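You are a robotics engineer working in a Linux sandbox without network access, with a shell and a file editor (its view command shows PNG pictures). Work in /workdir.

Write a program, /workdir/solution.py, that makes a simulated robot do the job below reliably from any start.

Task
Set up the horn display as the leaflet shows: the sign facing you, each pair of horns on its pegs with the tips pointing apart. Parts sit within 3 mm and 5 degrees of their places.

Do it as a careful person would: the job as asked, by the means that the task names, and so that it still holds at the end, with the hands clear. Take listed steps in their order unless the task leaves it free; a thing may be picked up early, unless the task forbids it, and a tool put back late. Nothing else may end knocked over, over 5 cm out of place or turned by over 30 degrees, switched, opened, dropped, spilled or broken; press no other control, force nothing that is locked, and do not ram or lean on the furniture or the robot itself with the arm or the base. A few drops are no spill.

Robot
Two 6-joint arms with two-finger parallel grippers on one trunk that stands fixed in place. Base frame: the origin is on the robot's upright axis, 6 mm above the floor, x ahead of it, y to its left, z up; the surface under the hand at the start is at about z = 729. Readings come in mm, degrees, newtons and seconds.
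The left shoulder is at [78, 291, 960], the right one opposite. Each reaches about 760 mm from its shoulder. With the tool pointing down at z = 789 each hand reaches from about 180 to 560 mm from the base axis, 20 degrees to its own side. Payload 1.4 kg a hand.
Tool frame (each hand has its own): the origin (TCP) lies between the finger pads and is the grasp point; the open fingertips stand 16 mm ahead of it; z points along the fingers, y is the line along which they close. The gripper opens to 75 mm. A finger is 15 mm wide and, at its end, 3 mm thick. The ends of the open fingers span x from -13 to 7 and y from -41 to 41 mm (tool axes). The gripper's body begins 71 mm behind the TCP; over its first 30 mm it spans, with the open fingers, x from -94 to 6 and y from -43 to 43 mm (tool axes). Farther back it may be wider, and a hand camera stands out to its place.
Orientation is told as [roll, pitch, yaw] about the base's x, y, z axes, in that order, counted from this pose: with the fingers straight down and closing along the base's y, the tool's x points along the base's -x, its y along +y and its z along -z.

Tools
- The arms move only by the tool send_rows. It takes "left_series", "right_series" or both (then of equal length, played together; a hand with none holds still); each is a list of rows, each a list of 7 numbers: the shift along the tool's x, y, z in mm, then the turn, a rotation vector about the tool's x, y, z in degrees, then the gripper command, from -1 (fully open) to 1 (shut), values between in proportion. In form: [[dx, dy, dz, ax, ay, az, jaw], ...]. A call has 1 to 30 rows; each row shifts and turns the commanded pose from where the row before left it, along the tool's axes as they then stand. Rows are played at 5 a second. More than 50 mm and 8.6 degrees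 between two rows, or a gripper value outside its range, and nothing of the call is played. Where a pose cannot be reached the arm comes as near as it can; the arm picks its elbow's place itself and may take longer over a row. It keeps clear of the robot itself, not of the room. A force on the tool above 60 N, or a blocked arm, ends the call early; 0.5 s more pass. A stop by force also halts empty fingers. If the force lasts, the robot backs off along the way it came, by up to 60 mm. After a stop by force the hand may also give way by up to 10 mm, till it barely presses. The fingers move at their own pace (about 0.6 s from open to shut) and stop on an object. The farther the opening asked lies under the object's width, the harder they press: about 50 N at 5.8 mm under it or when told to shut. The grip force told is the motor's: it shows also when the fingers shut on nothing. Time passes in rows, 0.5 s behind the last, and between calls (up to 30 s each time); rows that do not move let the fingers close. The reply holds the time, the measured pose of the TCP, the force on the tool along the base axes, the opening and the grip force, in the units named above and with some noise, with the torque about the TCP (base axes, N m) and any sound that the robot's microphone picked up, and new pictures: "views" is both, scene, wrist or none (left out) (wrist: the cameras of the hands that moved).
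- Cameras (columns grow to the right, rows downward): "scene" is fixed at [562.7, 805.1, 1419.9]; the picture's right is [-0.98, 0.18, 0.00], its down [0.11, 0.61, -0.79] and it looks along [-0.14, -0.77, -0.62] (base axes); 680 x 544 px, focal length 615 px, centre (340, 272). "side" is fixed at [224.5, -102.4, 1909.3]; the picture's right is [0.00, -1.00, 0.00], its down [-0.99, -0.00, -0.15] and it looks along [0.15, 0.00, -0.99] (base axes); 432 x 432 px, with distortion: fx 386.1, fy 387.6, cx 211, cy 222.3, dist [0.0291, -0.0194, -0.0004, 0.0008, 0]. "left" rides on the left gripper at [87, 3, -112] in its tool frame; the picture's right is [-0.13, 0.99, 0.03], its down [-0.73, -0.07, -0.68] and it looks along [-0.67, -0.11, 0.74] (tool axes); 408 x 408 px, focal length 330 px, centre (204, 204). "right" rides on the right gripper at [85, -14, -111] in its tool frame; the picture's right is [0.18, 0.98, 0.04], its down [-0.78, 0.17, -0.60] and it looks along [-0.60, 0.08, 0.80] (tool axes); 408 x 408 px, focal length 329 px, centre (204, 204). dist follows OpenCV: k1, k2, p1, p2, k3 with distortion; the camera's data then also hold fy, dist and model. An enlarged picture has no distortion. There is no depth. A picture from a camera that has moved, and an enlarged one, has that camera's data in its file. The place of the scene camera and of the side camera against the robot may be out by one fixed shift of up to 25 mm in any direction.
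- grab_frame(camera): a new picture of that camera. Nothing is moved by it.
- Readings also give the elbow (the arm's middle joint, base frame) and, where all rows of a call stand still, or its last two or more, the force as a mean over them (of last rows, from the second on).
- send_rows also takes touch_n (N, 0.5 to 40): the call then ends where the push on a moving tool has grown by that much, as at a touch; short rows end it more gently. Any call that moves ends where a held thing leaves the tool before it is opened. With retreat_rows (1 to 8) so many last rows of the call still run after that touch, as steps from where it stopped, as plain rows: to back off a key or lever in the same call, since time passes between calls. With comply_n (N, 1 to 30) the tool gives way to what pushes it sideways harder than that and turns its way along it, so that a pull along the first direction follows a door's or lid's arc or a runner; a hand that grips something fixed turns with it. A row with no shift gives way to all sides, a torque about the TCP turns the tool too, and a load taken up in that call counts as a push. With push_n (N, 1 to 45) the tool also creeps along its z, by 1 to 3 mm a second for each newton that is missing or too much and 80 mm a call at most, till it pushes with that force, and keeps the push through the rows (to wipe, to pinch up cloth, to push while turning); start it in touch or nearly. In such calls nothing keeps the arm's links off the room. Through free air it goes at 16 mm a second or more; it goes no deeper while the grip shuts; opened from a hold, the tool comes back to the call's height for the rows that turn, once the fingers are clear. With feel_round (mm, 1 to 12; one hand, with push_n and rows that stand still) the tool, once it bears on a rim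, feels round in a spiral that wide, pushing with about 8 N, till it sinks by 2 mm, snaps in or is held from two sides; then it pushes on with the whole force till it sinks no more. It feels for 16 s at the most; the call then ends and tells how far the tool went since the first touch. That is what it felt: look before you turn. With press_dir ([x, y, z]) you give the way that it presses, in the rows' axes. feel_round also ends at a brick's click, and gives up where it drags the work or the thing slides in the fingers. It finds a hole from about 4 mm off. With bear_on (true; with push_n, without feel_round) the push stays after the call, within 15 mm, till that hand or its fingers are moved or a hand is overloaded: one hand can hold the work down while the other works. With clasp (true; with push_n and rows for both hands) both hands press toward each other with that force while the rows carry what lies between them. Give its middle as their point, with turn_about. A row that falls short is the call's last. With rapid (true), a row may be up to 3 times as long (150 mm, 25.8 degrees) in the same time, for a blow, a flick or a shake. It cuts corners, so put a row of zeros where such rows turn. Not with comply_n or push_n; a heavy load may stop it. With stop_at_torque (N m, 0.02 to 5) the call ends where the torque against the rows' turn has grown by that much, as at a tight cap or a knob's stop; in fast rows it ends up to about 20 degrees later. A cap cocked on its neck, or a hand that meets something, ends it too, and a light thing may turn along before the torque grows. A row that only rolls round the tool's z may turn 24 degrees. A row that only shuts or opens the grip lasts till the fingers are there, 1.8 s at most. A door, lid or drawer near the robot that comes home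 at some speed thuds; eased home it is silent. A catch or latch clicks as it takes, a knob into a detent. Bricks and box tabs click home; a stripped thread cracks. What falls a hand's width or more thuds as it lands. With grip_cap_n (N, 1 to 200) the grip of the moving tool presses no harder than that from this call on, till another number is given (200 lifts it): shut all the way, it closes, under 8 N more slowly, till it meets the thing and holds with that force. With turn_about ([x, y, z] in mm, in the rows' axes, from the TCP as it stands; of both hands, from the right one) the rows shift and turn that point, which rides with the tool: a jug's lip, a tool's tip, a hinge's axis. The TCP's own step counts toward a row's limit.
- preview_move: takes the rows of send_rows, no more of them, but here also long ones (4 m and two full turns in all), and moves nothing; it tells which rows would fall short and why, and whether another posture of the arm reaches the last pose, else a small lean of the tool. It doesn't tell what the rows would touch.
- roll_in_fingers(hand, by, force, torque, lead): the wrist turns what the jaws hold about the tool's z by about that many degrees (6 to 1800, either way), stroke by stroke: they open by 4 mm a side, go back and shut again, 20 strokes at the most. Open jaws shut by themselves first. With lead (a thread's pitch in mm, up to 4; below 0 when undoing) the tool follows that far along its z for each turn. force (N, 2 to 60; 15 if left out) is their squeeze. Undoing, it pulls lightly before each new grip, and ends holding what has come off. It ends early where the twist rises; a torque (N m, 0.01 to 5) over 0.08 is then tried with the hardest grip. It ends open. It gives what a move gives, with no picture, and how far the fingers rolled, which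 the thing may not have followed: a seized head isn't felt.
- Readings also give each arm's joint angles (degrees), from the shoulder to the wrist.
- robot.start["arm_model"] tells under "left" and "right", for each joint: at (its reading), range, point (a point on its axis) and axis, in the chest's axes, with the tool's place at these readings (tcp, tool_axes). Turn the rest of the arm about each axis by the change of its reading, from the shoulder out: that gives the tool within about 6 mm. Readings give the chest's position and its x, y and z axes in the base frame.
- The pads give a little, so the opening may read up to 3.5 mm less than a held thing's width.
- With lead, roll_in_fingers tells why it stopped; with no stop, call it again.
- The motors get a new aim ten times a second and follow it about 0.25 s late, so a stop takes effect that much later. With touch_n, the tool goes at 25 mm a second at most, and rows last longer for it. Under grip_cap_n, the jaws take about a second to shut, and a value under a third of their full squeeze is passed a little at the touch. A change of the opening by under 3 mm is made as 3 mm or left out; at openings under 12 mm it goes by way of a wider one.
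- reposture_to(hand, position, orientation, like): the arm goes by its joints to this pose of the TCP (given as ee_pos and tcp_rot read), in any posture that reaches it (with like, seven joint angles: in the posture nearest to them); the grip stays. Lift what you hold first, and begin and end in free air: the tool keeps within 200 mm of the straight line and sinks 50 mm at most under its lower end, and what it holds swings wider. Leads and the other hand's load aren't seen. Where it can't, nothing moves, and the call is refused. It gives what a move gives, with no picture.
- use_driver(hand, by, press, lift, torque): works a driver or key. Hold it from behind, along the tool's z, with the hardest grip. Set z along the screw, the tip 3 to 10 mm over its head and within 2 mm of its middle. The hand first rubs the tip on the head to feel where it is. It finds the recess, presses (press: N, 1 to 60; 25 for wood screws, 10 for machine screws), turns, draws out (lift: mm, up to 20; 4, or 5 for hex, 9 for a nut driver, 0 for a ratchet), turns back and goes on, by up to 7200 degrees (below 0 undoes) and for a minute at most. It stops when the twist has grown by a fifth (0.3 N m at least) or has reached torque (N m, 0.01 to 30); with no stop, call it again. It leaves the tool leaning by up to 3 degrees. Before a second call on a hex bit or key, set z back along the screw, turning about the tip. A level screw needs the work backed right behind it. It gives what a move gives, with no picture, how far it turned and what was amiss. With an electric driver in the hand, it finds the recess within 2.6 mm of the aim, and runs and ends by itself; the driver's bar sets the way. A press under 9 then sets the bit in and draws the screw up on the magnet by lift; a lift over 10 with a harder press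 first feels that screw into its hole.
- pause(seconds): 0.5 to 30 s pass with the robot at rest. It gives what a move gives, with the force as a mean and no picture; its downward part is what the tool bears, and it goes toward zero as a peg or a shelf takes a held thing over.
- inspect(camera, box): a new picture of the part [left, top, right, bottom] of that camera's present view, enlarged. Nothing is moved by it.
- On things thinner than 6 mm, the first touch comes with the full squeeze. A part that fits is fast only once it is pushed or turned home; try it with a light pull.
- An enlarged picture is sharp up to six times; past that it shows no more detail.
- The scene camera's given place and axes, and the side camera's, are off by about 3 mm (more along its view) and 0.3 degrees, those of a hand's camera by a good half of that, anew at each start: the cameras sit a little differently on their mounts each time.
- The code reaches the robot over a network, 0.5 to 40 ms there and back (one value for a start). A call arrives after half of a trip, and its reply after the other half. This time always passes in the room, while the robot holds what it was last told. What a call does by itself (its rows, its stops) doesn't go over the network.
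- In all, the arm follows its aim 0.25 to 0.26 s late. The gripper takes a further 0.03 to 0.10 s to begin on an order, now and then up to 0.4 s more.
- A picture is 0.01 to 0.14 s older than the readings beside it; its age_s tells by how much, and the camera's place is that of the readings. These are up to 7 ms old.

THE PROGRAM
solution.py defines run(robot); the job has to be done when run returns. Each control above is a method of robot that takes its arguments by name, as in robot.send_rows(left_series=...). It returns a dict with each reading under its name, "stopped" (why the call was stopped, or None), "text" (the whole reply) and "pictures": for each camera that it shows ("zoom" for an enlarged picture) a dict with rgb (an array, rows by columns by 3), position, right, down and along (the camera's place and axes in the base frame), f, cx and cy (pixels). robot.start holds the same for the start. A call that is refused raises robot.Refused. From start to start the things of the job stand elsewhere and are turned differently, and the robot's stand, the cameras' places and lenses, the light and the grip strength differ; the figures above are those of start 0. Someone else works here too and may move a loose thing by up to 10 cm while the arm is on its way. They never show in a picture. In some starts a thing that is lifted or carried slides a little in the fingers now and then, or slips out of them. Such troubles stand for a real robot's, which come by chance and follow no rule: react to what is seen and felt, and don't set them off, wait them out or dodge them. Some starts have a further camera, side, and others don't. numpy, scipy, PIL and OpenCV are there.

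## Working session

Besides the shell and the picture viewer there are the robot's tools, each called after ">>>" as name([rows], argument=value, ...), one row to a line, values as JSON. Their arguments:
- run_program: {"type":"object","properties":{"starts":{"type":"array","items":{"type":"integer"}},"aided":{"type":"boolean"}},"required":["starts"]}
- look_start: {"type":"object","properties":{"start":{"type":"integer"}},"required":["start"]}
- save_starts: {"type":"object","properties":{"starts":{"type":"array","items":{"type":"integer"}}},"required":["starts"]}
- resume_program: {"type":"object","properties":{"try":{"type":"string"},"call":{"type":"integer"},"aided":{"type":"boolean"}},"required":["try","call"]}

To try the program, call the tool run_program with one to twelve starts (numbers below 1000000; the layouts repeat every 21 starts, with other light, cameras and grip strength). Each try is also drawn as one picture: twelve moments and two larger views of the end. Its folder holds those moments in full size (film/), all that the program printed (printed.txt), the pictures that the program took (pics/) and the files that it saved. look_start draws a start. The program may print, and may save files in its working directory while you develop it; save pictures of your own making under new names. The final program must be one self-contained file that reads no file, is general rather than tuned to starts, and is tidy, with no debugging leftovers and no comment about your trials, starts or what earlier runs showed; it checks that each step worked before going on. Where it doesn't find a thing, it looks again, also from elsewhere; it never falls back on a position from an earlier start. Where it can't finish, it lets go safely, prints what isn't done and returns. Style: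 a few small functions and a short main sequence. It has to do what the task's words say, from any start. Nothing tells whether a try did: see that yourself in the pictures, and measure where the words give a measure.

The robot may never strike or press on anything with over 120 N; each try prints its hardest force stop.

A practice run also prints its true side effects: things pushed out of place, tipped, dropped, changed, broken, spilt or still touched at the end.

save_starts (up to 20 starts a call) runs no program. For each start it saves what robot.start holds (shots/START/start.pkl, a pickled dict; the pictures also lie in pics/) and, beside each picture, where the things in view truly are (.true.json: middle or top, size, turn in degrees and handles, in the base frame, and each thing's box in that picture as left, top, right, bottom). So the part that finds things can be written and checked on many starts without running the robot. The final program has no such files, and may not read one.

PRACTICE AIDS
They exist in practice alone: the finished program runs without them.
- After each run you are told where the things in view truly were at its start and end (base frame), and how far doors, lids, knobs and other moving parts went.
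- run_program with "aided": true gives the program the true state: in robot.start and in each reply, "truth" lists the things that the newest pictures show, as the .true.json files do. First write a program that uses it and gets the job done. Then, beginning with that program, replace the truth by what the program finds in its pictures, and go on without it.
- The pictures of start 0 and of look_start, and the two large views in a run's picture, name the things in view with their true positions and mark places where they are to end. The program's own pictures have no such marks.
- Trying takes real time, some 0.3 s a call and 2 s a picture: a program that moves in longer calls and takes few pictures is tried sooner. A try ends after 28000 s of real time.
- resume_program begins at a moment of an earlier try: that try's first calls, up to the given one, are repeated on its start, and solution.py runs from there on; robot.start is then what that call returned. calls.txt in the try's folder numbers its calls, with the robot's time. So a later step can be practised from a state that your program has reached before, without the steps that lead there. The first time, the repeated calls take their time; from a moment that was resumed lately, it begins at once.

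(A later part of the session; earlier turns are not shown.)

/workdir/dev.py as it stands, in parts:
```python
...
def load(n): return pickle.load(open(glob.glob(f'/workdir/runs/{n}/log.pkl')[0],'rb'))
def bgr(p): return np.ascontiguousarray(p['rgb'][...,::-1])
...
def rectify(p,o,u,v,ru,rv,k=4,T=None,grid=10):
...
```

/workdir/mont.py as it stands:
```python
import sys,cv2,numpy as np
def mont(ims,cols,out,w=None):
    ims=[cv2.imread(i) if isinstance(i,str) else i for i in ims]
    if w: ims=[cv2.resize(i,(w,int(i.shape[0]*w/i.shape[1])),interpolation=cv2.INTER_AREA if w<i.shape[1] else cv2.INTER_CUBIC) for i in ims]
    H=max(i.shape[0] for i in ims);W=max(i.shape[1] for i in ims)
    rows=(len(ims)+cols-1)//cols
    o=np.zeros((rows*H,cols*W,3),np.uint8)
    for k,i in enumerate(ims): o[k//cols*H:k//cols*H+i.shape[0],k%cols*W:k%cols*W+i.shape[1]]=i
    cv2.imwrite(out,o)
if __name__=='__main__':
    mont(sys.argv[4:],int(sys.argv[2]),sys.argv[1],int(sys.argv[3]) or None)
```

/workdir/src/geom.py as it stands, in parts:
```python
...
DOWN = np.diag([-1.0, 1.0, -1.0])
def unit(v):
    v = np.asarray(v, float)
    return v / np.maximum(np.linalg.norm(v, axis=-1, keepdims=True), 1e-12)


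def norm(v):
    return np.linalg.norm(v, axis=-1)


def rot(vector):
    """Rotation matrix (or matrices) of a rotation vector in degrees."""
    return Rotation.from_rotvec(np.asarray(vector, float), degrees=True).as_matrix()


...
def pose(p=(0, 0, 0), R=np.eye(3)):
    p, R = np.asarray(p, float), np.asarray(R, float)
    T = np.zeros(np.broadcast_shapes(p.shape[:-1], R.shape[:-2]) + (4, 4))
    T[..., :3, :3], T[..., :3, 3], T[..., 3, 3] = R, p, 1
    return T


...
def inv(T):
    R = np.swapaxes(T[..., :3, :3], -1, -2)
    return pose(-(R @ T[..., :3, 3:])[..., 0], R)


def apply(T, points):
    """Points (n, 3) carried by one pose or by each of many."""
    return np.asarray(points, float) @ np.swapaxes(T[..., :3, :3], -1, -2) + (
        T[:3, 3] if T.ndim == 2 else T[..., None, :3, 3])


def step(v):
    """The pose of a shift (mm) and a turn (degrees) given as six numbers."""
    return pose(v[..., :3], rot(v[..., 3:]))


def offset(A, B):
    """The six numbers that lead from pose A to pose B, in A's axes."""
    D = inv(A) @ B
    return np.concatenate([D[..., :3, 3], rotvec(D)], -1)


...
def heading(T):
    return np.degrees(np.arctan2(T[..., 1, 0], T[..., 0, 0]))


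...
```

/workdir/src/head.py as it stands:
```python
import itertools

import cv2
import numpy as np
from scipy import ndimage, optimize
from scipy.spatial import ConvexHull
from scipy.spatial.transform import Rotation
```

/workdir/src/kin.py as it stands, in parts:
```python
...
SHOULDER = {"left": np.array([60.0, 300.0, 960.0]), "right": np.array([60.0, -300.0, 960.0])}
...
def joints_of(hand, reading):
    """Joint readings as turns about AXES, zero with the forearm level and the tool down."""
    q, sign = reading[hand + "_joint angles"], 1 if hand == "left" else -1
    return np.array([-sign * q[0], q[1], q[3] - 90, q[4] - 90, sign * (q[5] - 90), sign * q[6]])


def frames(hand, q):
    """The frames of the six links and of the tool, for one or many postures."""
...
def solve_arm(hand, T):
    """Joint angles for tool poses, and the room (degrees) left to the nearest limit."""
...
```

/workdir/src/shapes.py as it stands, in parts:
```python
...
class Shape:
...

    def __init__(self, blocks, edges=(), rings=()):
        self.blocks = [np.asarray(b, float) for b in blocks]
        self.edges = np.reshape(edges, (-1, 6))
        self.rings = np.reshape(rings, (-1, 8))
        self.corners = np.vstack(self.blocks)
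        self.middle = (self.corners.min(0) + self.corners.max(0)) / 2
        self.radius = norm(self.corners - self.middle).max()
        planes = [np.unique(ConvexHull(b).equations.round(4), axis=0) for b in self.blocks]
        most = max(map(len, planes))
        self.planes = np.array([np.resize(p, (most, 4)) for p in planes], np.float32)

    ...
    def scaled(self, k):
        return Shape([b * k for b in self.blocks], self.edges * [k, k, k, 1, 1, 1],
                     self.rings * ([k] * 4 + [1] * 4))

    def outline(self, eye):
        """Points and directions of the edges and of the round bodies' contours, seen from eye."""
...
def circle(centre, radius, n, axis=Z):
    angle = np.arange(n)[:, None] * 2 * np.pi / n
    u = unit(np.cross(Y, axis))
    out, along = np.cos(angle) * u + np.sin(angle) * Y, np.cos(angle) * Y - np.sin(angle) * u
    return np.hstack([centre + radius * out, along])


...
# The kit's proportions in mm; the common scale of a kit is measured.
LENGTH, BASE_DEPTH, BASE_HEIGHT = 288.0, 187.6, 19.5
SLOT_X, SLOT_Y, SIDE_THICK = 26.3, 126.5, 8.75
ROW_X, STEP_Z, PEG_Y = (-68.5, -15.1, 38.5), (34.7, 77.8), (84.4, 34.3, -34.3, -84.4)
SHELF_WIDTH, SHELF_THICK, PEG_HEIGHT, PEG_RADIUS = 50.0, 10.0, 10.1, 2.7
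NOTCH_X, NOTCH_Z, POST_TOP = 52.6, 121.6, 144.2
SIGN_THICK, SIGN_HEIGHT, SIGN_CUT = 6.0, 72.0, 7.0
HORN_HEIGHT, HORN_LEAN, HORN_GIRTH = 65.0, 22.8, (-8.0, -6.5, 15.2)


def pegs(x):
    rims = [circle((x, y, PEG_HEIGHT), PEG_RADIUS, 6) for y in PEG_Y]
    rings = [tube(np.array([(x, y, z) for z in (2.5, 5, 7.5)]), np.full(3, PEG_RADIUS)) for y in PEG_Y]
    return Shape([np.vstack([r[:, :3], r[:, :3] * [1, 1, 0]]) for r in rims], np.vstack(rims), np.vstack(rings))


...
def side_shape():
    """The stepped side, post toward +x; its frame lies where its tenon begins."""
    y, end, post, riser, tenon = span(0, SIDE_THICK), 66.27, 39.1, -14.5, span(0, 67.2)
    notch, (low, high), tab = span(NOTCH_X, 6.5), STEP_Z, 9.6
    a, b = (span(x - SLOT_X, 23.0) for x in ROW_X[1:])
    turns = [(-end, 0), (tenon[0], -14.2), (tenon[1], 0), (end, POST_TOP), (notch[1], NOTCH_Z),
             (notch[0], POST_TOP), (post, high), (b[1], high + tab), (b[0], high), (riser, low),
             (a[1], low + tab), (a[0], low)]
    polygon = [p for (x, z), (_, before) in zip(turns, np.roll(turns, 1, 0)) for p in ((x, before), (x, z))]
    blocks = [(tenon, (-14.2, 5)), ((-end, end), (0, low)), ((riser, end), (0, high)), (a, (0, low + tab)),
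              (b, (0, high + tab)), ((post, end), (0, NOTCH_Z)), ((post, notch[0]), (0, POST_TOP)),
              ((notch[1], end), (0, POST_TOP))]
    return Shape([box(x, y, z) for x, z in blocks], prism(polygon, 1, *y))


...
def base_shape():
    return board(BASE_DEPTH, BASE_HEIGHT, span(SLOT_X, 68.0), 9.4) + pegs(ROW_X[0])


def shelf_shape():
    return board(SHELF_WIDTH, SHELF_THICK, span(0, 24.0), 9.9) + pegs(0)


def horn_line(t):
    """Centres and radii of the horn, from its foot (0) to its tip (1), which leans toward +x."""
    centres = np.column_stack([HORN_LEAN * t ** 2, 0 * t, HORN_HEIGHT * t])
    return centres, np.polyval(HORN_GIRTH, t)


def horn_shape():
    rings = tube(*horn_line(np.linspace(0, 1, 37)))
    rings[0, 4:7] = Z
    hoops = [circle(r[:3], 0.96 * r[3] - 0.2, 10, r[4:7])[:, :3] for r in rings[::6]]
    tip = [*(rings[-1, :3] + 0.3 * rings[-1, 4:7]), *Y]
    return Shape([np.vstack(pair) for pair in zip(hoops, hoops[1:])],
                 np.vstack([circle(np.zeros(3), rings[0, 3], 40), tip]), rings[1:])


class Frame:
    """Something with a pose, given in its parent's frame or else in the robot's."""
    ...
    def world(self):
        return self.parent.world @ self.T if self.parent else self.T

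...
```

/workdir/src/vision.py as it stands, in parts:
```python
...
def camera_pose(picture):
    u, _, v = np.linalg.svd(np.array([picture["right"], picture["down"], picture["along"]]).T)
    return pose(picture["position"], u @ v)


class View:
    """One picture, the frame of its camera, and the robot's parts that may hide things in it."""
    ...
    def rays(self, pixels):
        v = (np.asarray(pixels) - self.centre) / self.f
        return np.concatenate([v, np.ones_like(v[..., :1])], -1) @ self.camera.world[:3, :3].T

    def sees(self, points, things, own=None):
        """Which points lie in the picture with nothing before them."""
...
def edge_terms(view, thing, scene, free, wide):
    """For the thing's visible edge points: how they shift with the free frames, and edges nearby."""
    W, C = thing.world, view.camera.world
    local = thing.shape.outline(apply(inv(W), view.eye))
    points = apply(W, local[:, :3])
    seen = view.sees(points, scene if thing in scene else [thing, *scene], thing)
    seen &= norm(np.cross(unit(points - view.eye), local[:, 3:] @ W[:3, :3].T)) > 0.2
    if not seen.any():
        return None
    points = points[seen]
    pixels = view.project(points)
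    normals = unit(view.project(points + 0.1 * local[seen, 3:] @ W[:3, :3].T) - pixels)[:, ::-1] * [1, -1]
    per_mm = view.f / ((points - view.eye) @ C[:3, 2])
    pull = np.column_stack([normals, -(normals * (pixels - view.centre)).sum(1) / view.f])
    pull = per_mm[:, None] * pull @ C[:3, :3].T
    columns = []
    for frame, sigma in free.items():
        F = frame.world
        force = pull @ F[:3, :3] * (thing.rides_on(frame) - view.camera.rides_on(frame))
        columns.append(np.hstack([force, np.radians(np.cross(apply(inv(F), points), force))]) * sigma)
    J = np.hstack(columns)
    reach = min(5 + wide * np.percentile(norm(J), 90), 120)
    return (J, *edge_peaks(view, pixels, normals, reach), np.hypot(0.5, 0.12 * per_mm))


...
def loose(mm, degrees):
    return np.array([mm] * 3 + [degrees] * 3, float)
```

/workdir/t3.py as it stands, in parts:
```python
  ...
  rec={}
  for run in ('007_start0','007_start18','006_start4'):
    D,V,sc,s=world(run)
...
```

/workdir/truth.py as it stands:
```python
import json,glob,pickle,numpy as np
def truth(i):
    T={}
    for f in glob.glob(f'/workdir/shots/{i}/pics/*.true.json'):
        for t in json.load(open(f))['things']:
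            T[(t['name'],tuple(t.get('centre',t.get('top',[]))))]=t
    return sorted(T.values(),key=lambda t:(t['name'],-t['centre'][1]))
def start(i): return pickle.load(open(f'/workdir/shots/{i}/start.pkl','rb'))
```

```bash
cd /workdir; python3 - <<'E'
s=open('src/shapes.py').read()
s=s.replace("288.0, 187.6, 19.5","288.0, 187.9, 17.3").replace("26.3, 126.5, 8.75","26.0, 126.7, 8.6").replace("(-68.5, -15.1, 38.5), (34.7, 77.8), (84.4, 34.3, -34.3, -84.4)","(-68.9, -15.4, 38.3), (34.5, 77.7), (84.6, 34.5, -34.5, -84.6)")
s=s.replace("50.0, 10.0, 10.1, 2.7","49.9, 8.6, 10.4, 2.7").replace("52.6, 121.6, 144.2","52.6, 121.1, 144.0").replace("6.0, 72.0, 7.0","5.75, 72.0, 9.3").replace("68.0), 9.4)","68.0), 9.35)").replace("24.0), 9.9)","23.9), 9.35)").replace("9.8)","10.6)").replace("66.27, 39.1","66.2, 39.2").replace("STEP_Z, 9.6","STEP_Z, 9.2").replace("-14.2","-14.4")
open('src/shapes.py','w').write(s)
E
cat > t4.py <<'E'
from dev import *
R=pickle.load(open('tmp/rec.pkl','rb'))['horn'];C=horn_shape().rings
R=R[(R[:,0]>40)&(R[:,8]>2)];idx=abs(((R[:,None,1:4]-C[:,:3])*C[:,4:7]).sum(2)).argmin(1)
o=unit(R[:,1:4]-C[idx,:3]);th=np.arctan2(o[:,1],(o*np.cross(Y,C[idx,4:7])).sum(1));g=(o*R[:,4:7]).sum(1);dr=R[:,7]/g
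im=np.full((800,900,3),128,'u1')
for t,i,d in zip(th,idx,dr):
    c=int(np.clip(128+(d-.3)*140,0,255));cv2.circle(im,(int(450+t*140),int(780-i*21)),8,(c,c,c),-1)
L=load('007_start0')['log'];H=[bgr(l['pic'])[72:472,190:490] for l in L if l['tag'][:4]=='horn']
mont([(255*(H[i]/255)**.7).astype('u1') for i in (0,1,2,4,5,10)],3,'tmp/a.png')
mont([im,'tmp/a.png'],2,'tmp/m.jpg')
E
python3 t4.py
```

```text
(no output)
```

View /workdir/tmp/m.jpg

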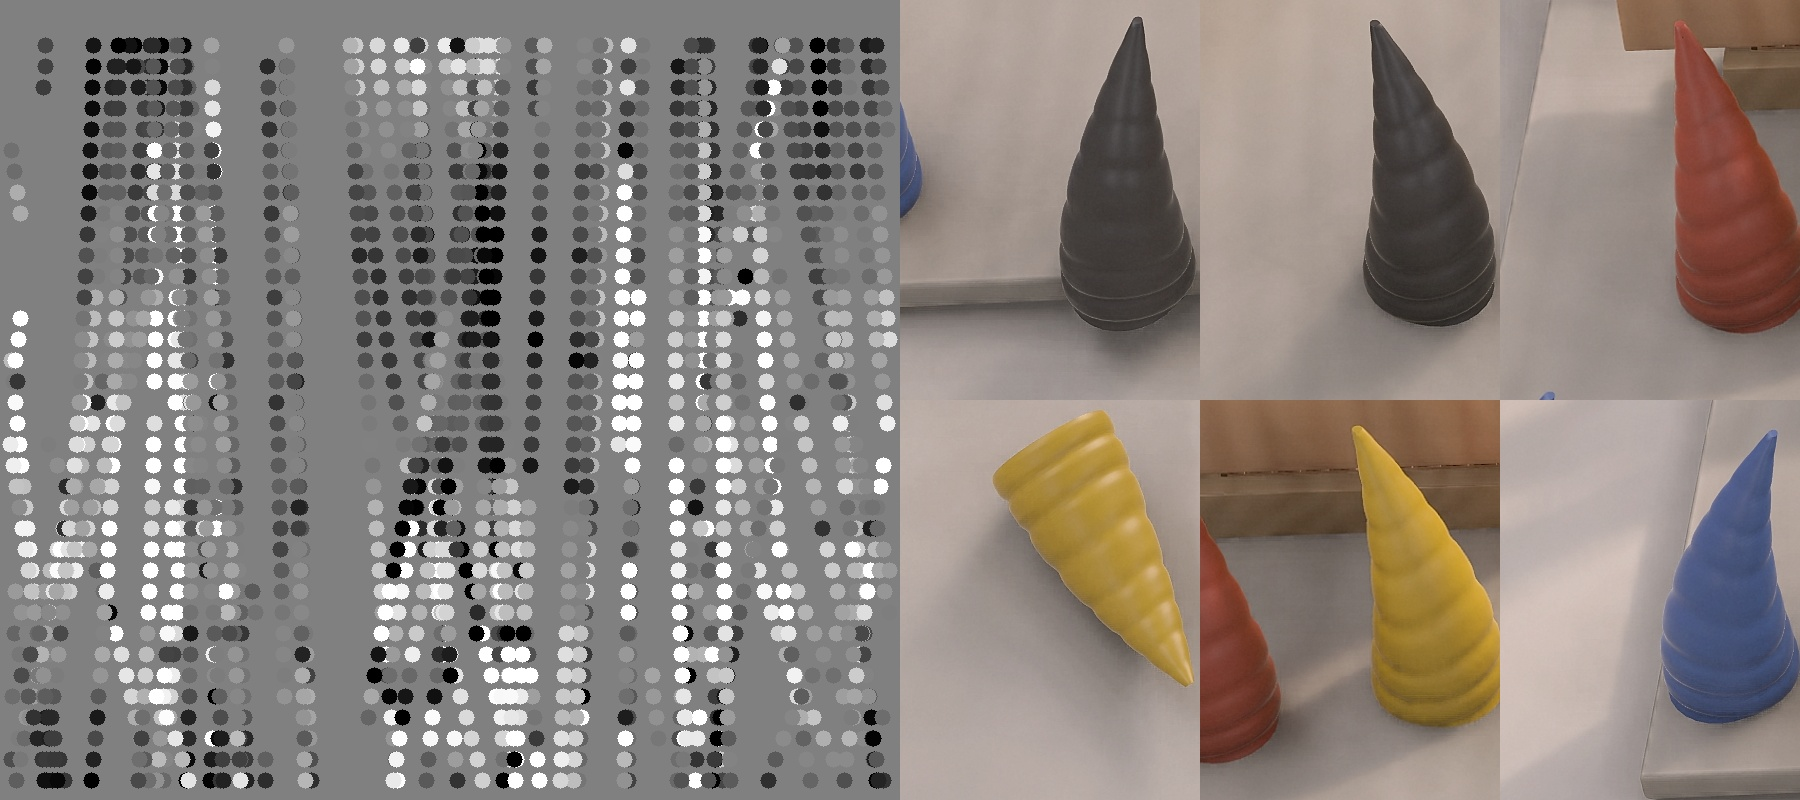

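```bash
cd /workdir; python3 - <<'E'
s=open('src/shapes.py').read()
s=s.replace("HORN_HEIGHT, HORN_LEAN, HORN_GIRTH = 65.0, 22.8, (-8.0, -6.5, 15.2)","HORN_HEIGHT = 64.8\nHORN_LEAN = (0.0, 0.4, 1.6, 4.0, 7.2, 11.4, 16.7, 23.0)\nHORN_GIRTH = (15.4, 14.6, 13.2, 11.3, 9.1, 6.6, 3.9, 0.8)")
s=s.replace('''    centres = np.column_stack([HORN_LEAN * t ** 2, 0 * t, HORN_HEIGHT * t])
    return centres, np.polyval(HORN_GIRTH, t)''','''    lean, girth = CubicSpline(np.linspace(0, 1, len(HORN_LEAN)), [HORN_LEAN, HORN_GIRTH], 1)(t)
    return np.column_stack([lean, 0 * t, HORN_HEIGHT * t]), girth''')
open('src/shapes.py','w').write(s)
E
sed -i 's/^from scipy.spatial import/from scipy.interpolate import CubicSpline\n&/' src/head.py
cat > t4.py <<'E'
import dev
from dev import *
np.set_printoptions(precision=2,suppress=True,linewidth=220)
I=[]
for run in ('007_start0','007_start18'):
    D=load(run);T=D['start']['truth'];s=T[4]['size'][0]/288
    for l in D['log']:
        if l['tag'][:4]=='horn':
            t=T[int(l['tag'][4:])]
            if t['tilt']: continue
            R=rot(Z*(t['yaw']+90));f=Frame(pose(t['centre']-R@[3.9*s,0,32.6*s],R),horn_shape().scaled(s));c=Frame(camera_pose(l['pic']));v=View(l['pic'],c)
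            r=fit([v],[f],{c:np.array([10,10,0,0,0,0])},(),100)
            if r[0,0]>.6: I.append((v,f,c,s))
print(len(I))
def pts(x,v,f,s):
    dev.HORN_LEAN=np.r_[0,x[:7]];dev.HORN_GIRTH=x[7:15];dev.HORN_HEIGHT=x[15];f.shape=horn_shape().scaled(s)
    return f.shape.outline(apply(inv(f.T),v.eye))[:,:3]
x=np.r_[HORN_LEAN[1:],HORN_GIRTH,HORN_HEIGHT]
for it in range(4):
    H=np.eye(16)*.05;g=np.zeros(16);sc=[]
    for v,f,c,s in I:
        pts(x,v,f,s);sc.append(fit([v],[f],{c:np.array([1,1,0,0,0,0])},(),3)[0,0])
        d=[pts(x+e*1e-4,v,f,s) for e in np.eye(16)];P=pts(x,v,f,s)
        if any(len(a)!=len(P) for a in d): continue
        seen=v.sees(apply(f.T,P),[f],f);J,pl,st,no=edge_terms(v,f,[f],{f:loose(1,0)},1);k=norm(J);m=st*np.exp(-.5*(pl/(k[:,None]*.6))**2);b=m.argmax(1);i=np.arange(len(b));w=m[i,b]
        A=np.array([(((a-P)/1e-4)[seen]*J[:,:3]).sum(1)/k for a in d]).T*w[:,None];B=J[:,:3]/k[:,None]*w[:,None];y=pl[i,b]/k*w
        N=np.eye(len(y))-B@np.linalg.solve(B.T@B+.01*np.eye(3),B.T);H+=A.T@N@A;g+=A.T@N@y
    x=x+np.linalg.solve(H,g);print(np.mean(sc),x)
e=[]
for v,f,c,s in I:
    pts(x,v,f,s);T0=f.T;fit([v],[f],{f:np.array([2,2,2,0,0,10])},(),3);e.append(offset(T0,f.T)[5])
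print(np.array(e))
E
export OMP_NUM_THREADS=1; python3 t4.py
cat > t5.py <<'E'
from t3 import *
D,V,sc,s=world('007_start0');L=D['log'];ims=[]
cal=[(joints_of('left',l['r']),l['v'].camera.parent.T) for l in L if l['tag']=='cal' and l['cam']=='left' and l['v'] in V]
q=np.array([c[0] for c in cal]);T=np.array([c[1] for c in cal]);h='left'
f=lambda x,q:pose(SHOULDER[h])@step(x[12:])@pose(-SHOULDER[h])@frames(h,q+x[:6])[-1]@step(x[6:12])
x=optimize.least_squares(lambda x:np.r_[(offset(f(x,q),T)*[1,1,1,4,4,4]).ravel(),x*.3],np.zeros(18),loss='soft_l1').x
for i,l in enumerate([l for l in L if l['tag']=='jaw' and l['cam']=='scene']):
    W=f(x,joints_of(h,l['r']));w=l['r']['left_grip_width']/2;e=apply(inv(W),l['v'].eye);print(w,e)
    if abs(e[1])>abs(e[0]): im=rectify(l['pic'],apply(W,[0,w*np.sign(e[1]),0]),W[:3,0],-W[:3,2],(-125,125),(-30,200),2.7,l['v'].camera.T)
    else: im=rectify(l['pic'],W[:3,3],W[:3,1],-W[:3,2],(-125,125),(-30,200),2.7,l['v'].camera.T)
    ims.append((255*(im/255)**.55).astype('u1'))
mont(ims[:6],3,'tmp/m.jpg')
pickle.dump(([t.T for t in sc[:6]],[l['v'].camera.world if 'v' in l else None for l in L],s),open('tmp/w0.pkl','wb'))
E
python3 t5.py 2>&1 | grep -v -e Warn -e fit
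```

```text
0
nan [ 0.4  1.6  4.   7.2 11.4 16.7 23.  15.4 14.6 13.2 11.3  9.1  6.6  3.9  0.8 64.8]
nan [ 0.4  1.6  4.   7.2 11.4 16.7 23.  15.4 14.6 13.2 11.3  9.1  6.6  3.9  0.8 64.8]
nan [ 0.4  1.6  4.   7.2 11.4 16.7 23.  15.4 14.6 13.2 11.3  9.1  6.6  3.9  0.8 64.8]
nan [ 0.4  1.6  4.   7.2 11.4 16.7 23.  15.4 14.6 13.2 11.3  9.1  6.6  3.9  0.8 64.8]
[]
37.5 [ 32.96 675.39  31.62]
37.5 [-682.72   31.25   23.7 ]
18.95 [-683.14   30.56   25.31]
0.0 [-683.14   30.56   25.31]
0.0 [ 27.37 677.66  32.66]
0.0 [646.99 200.2   37.38]
37.5 [647.39 199.08  37.29]
numpy/_core/fromnumeric.py:3860: RuntimeWarning: Mean of empty slice.
  return _methods._mean(a, axis=axis, dtype=dtype,
numpy/_core/_methods.py:144: RuntimeWarning: invalid value encountered in scalar divide
  ret = ret.dtype.type(ret / rcount)
```

View /workdir/tmp/m.jpg

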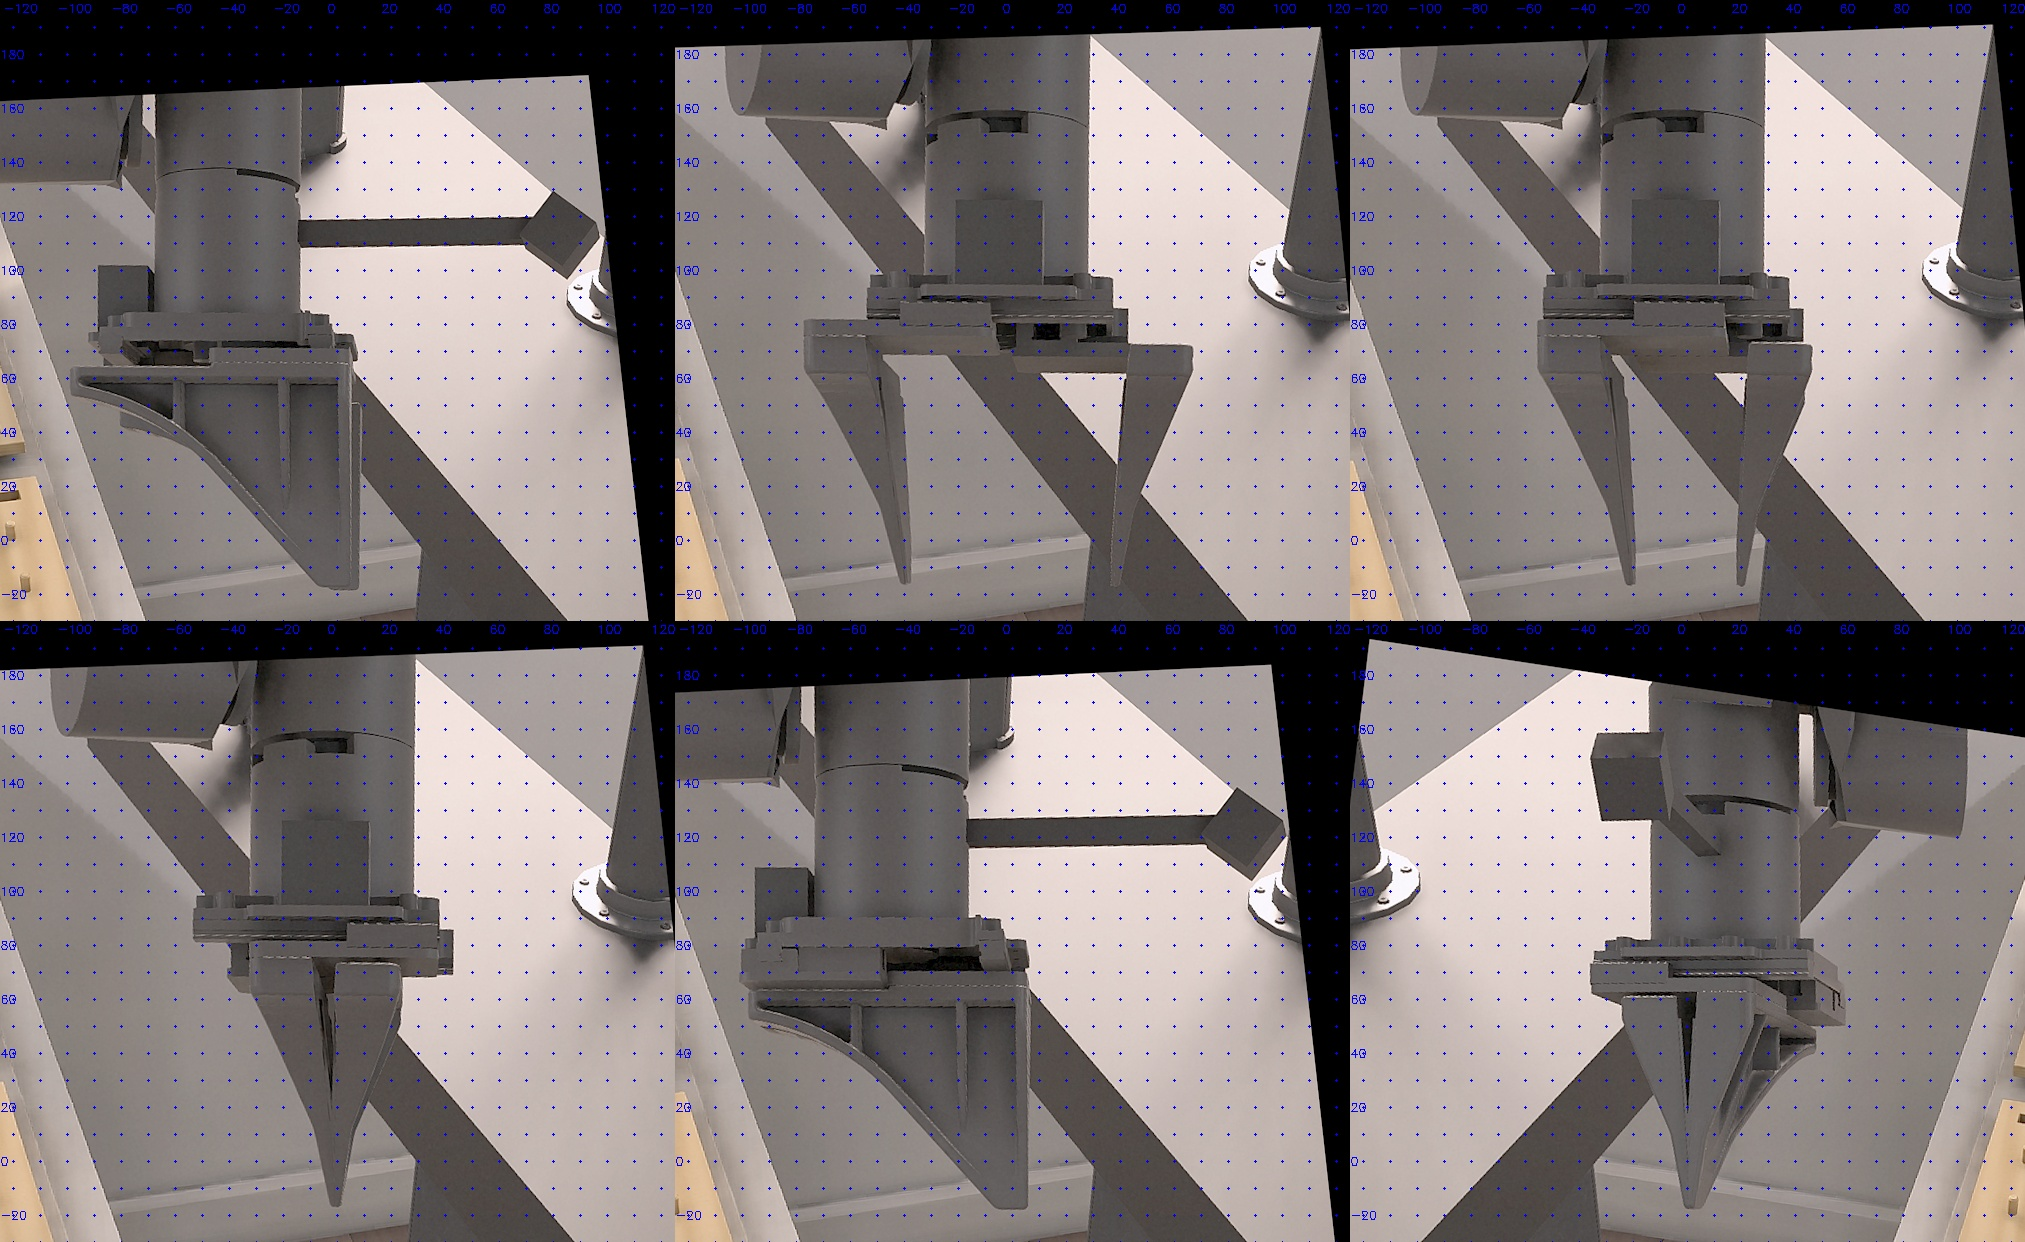

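```bash
cd /workdir
python3 - <<'E'
s=open('src/shapes.py').read()
s=s.replace("edges=(), rings=()):","edges=(), rings=(), rough=0.12):").replace("        self.corners = np.vstack(self.blocks)","        self.corners, self.rough = np.vstack(self.blocks), rough").replace("[1] * 4))","[1] * 4), self.rough)").replace("tip]), rings[1:])","tip]), rings[1:], 0.3)")
open('src/shapes.py','w').write(s)
E
sed -i 's/0.12 \* per_mm/thing.shape.rough * per_mm/' src/vision.py; sed -i 's/r\[0,0\]>.6/r[0,0]>.45/' t4.py; export OMP_NUM_THREADS=1; python3 t4.py
cat > t6.py <<'E'
from dev import *
D=load('007_start0');L=D['log'];Ts,Cs,s=pickle.load(open('tmp/w0.pkl','rb'));B=Ts[5]
print(B[:3,3],heading(B),s)
sift=cv2.SIFT_create();I=[i for i,l in enumerate(L) if l['tag'] in('leaflet','leafz')];F={i:sift.detectAndCompute(cv2.cvtColor(L[i]['pic']['rgb'],7),None) for i in I};P=[]
for a,b in itertools.combinations(I,2):
    va,vb=View(L[a]['pic'],Frame(Cs[a])),View(L[b]['pic'],Frame(Cs[b]))
    for m,n in cv2.BFMatcher().knnMatch(F[a][1],F[b][1],2):
        if m.distance<.7*n.distance:
            ra,rb=unit(va.rays(F[a][0][m.queryIdx].pt)),unit(vb.rays(F[b][0][m.trainIdx].pt));t=np.linalg.lstsq(np.c_[ra,-rb],vb.eye-va.eye,rcond=None)[0];p,q=va.eye+t[0]*ra,vb.eye+t[1]*rb
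            if norm(p-q)<2 and ra@rb<.95 and p[0]>620: P.append((p+q)/2)
P=np.array(P)
for k in (30,10,4,2): c=P.mean(0);n=np.linalg.svd(P-c)[2][2];P=P[abs((P-c)@n)<k]
n*=np.sign(n[2]);u=unit(np.cross(Z,n));v=np.cross(n,u);print(len(P),c,n,np.degrees(np.arcsin(n[2])),np.degrees(np.arctan2(-n[1],-n[0])))
o=c-v*(c[2]-729.5)/v[2];print(apply(inv(B),o))
a=rectify(L[I[0]]['pic'],o,u,v,(-240,260),(-10,330),2.2,Cs[I[0]],20)
b=rectify(L[0]['pic'],B[:3,3]-Z*19.5*s,-B[:3,1],B[:3,0],(-500,500),(-300,400),1.05,Cs[0],50)
mont([a,b],2,'tmp/m.jpg')
E
python3 t6.py
```

```text
9
0.6019494260019862 [ 0.16  1.09  3.26  6.34 10.64 16.14 22.75 15.51 14.77 13.47 11.61  9.41  6.8   3.9   0.71 64.64]
0.6956411813467905 [ 0.01  0.83  2.87  5.97 10.25 15.8  22.57 15.6  14.85 13.57 11.74  9.5   6.86  3.93  0.66 64.66]
0.720055524215092 [-0.03  0.77  2.75  5.86 10.12 15.68 22.48 15.64 14.87 13.62 11.78  9.54  6.88  3.95  0.65 64.65]
0.7232077612334327 [-0.04  0.77  2.73  5.83 10.09 15.66 22.46 15.65 14.87 13.63 11.79  9.55  6.88  3.95  0.65 64.66]
[-0.38  1.01  0.63  1.37  2.85 -0.54 -5.2   1.16  2.52]
[ 546.2 -139.   760.7] -7.398883342543165 1.0381944444444444
58 [ 743.6 -173.   823.9] [-0.9  0.   0.5] 30.436133503284896 -1.1439526513388412
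[145.2 -14.3 -30.6]
```

View /workdir/tmp/m.jpg

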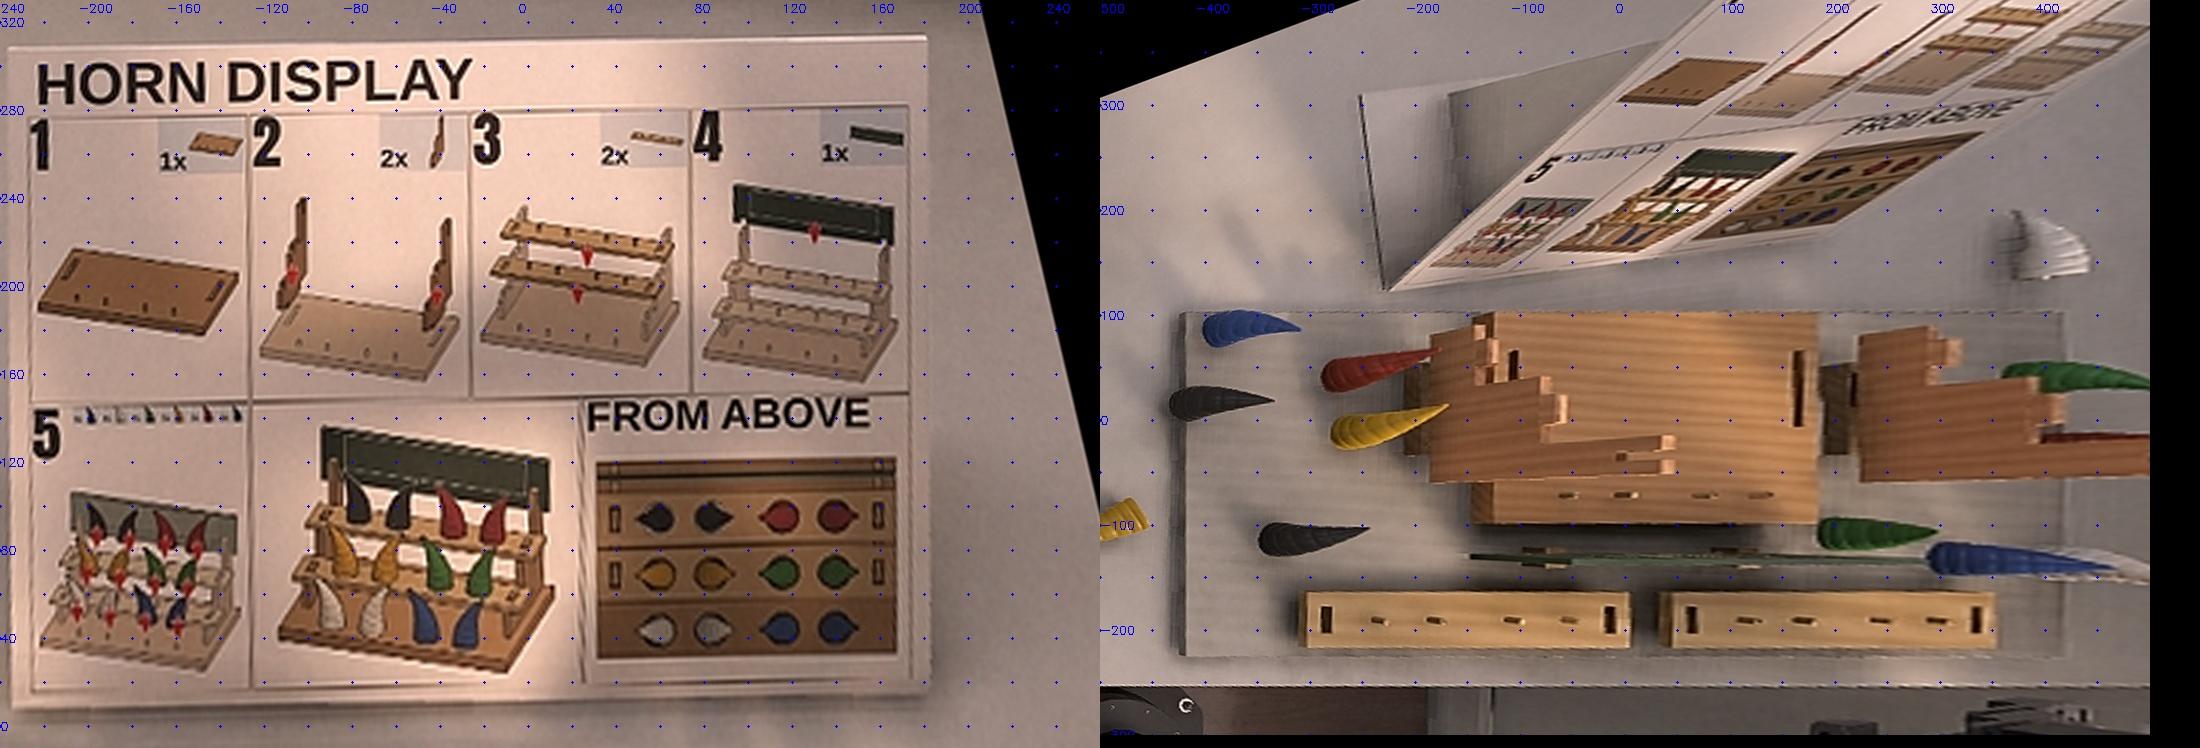

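```bash
cd /workdir
python3 - <<'E'
s=open('src/shapes.py').read()
a=s.index("HORN_HEIGHT =");b=s.index("\n\n\ndef pegs")
s=s[:a]+"HORN_HEIGHT = 64.7\nHORN_LEAN = (0.0, 0.0, 0.77, 2.73, 5.83, 10.1, 15.66, 22.46)\nHORN_GIRTH = (15.6, 14.87, 13.63, 11.79, 9.55, 6.88, 3.95, 0.65)"+s[b:]
open('src/shapes.py','w').write(s)
E
cat > t7.py <<'E'
from dev import *
def G(p,closing,tilt,flip): return pose(p,rot(closing*tilt)@rot(Z*((0 if closing is Y else 90)+180*flip))@DOWN)
def best(gs,A,B,lab):
    o=[]
    for h in SHOULDER:
        a=solve_arm(h,A@gs)[1];b=solve_arm(h,pose(Z*20)@B@gs)[1];m=np.minimum(a,b);i=m.argmax();o.append((m[i],h[0],lab[i],b.max()))
    m=max(o);return '%3.0f%s%s b%3.0f'%(*m[:3],max(x[3] for x in o))
for i in range(21):
    T=truth(i);sg=[t for t in T if 'sign' in t['name']][0];s=sg['size'][0]/288;R=rot(Z*(sg['yaw']-90));S=pose(sg['centre']-Z*36*s,R@rot(Z*180));B=pose(S[:3,3]+R@[120*s,0,19.5*s],R)
    out='%2d %d,%d'%(i,*B[:2,3])
    for ym in (60,130):
        lab=list(itertools.product(range(-ym,ym+1,10),range(-70,71,10),(0,1)));gs=np.array([G([0,y,62],X,t,f) for y,t,f in lab])
        out+=' |sign '+best(gs,S,B@pose([78.6*s,0,112*s]),lab)
    lab=list(itertools.product(range(-60,61,20),range(-50,51,10),(0,1)));gs=np.array([G([0,y,4],X,t,f) for y,t,f in lab]);out+=' |shelf '
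    out+=max((best(gs,pose(t['centre'],R),B@pose([38.3*s,0,86*s]),lab) for t in T if 'shelf' in t['name']),key=lambda x:float(x[:3]))
    lab=list(itertools.product(range(-70,71,10),(0,1)));gs=np.array([G([52,0,125],X,t,f) for t,f in lab])
    for t,g in zip([t for t in T if 'side' in t['name']],(1,-1)): out+=' |side '+best(gs,pose(t['centre']-Z*65,rot(Z*(t['yaw']+90))),B@pose([26,126.7*g,0]),lab)
    print(out.replace(', ',','))
E
python3 t7.py
```

```text
 0 541,-138 |sign -17r(30,50,1) b  8 |sign  -6r(110,60,1) b  8 |shelf  28r(-20,50,0) b 28 |side -89l(-40,0) b  5 |side -21r(40,1) b-21
 1 559,-53 |sign -41r(60,50,1) b -2 |sign -32r(100,60,1) b -2 |shelf  17r(-60,50,1) b 17 |side -80l(-50,1) b-23 |side -31r(50,1) b-30
 2 474,-182 |sign  18r(40,40,1) b 30 |sign  18r(40,40,1) b 33 |shelf  40r(60,50,0) b 40 |side -34r(0,1) b 33 |side   7r(10,1) b  7
 3 466,-100 |sign   8r(-50,20,1) b 35 |sign   8r(-50,20,1) b 37 |shelf  46r(40,40,0) b 46 |side -22l(-30,0) b 39 |side  19r(20,1) b 25
 4 470,-61 |sign   4r(-20,20,1) b 38 |sign   4r(-20,20,1) b 39 |shelf  48r(0,40,0) b 48 |side -16l(-40,0) b 36 |side  18r(20,1) b 31
 5 461,-193 |sign  18r(30,40,1) b 31 |sign  18r(30,40,1) b 35 |shelf  45r(60,40,0) b 45 |side -21r(0,1) b 43 |side  14r(20,1) b 14
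 6 554,-122 |sign -27r(60,50,1) b 10 |sign -14r(120,60,1) b 10 |shelf  29r(-60,50,0) b 29 |side -106l(-50,0) b -6 |side -12r(50,1) b-12
 7 504,135 |sign   5l(0,-30,0) b 26 |sign   5l(0,-30,0) b 30 |shelf  44l(-60,-50,1) b 44 |side  13l(-30,0) b 16 |side  30l(-70,1) b 30
 8 423,-222 |sign  22r(20,40,1) b 31 |sign  22r(20,40,1) b 39 |shelf  47r(60,40,0) b 48 |side  -1r(0,1) b 43 |side  18r(10,1) b 18
 9 493,18 |sign -16l(-60,-50,0) b 29 |sign -10l(-120,-60,0) b 29 |shelf  45r(-20,50,0) b 45 |side  -9l(-50,0) b  0 |side  10r(20,1) b 30
10 584,60 |sign -63l(-50,-60,1) b -1 |sign -48l(-110,-60,0) b -1 |shelf   9l(60,-40,0) b  9 |side -24l(-40,0) b -1 |side -139r(50,1) b-29
11 506,-144 |sign   7r(50,40,1) b 24 |sign   7r(50,40,1) b 28 |shelf  43r(60,50,0) b 43 |side -71l(-40,0) b 29 |side  11r(40,1) b 11
12 490,-76 |sign   2r(-10,20,1) b 38 |sign   2r(-10,20,1) b 38 |shelf  49r(60,50,0) b 49 |side -55l(-60,0) b 37 |side  16r(20,1) b 34
13 459,-94 |sign  12r(10,30,1) b 33 |sign  12r(10,30,1) b 36 |shelf  44r(60,40,0) b 44 |side  -3l(-20,0) b 37 |side  16r(30,1) b 17
14 546,0 |sign -50r(60,70,0) b -3 |sign -39r(120,70,1) b -3 |shelf  11l(60,-40,0) b 11 |side -27l(-40,0) b-11 |side -44r(60,1) b-27
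15 488,58 |sign  -0l(-60,-40,0) b 27 |sign  -0l(-60,-40,0) b 29 |shelf  45l(-60,-50,1) b 45 |side  12l(-30,0) b 20 |side -17r(30,1) b 32
16 454,-10 |sign   3r(50,40,1) b 39 |sign   3r(50,40,1) b 39 |shelf  50l(-60,-50,1) b 50 |side  10l(-20,0) b 40 |side  13r(30,1) b 39
17 467,-109 |sign  12r(-40,20,1) b 36 |sign  12r(-40,20,1) b 39 |shelf  49r(40,40,0) b 49 |side -24l(-40,0) b 40 |side  22r(20,1) b 28
18 510,30 |sign -23l(-30,-40,0) b 16 |sign -15l(-90,-50,0) b 18 |shelf  39l(40,-50,1) b 39 |side  -3l(-30,0) b 11 |side -23r(40,1) b  1
19 529,-37 |sign -27r(50,50,1) b  5 |sign -22r(120,60,1) b  5 |shelf  22r(-60,50,0) b 22 |side -28l(-40,0) b -8 |side -18r(50,1) b-17
20 534,19 |sign -36l(-60,-50,0) b  5 |sign -30l(-130,-60,0) b  5 |shelf  21l(60,-50,1) b 21 |side -17l(-50,0) b-15 |side -21r(60,1) b-18
```

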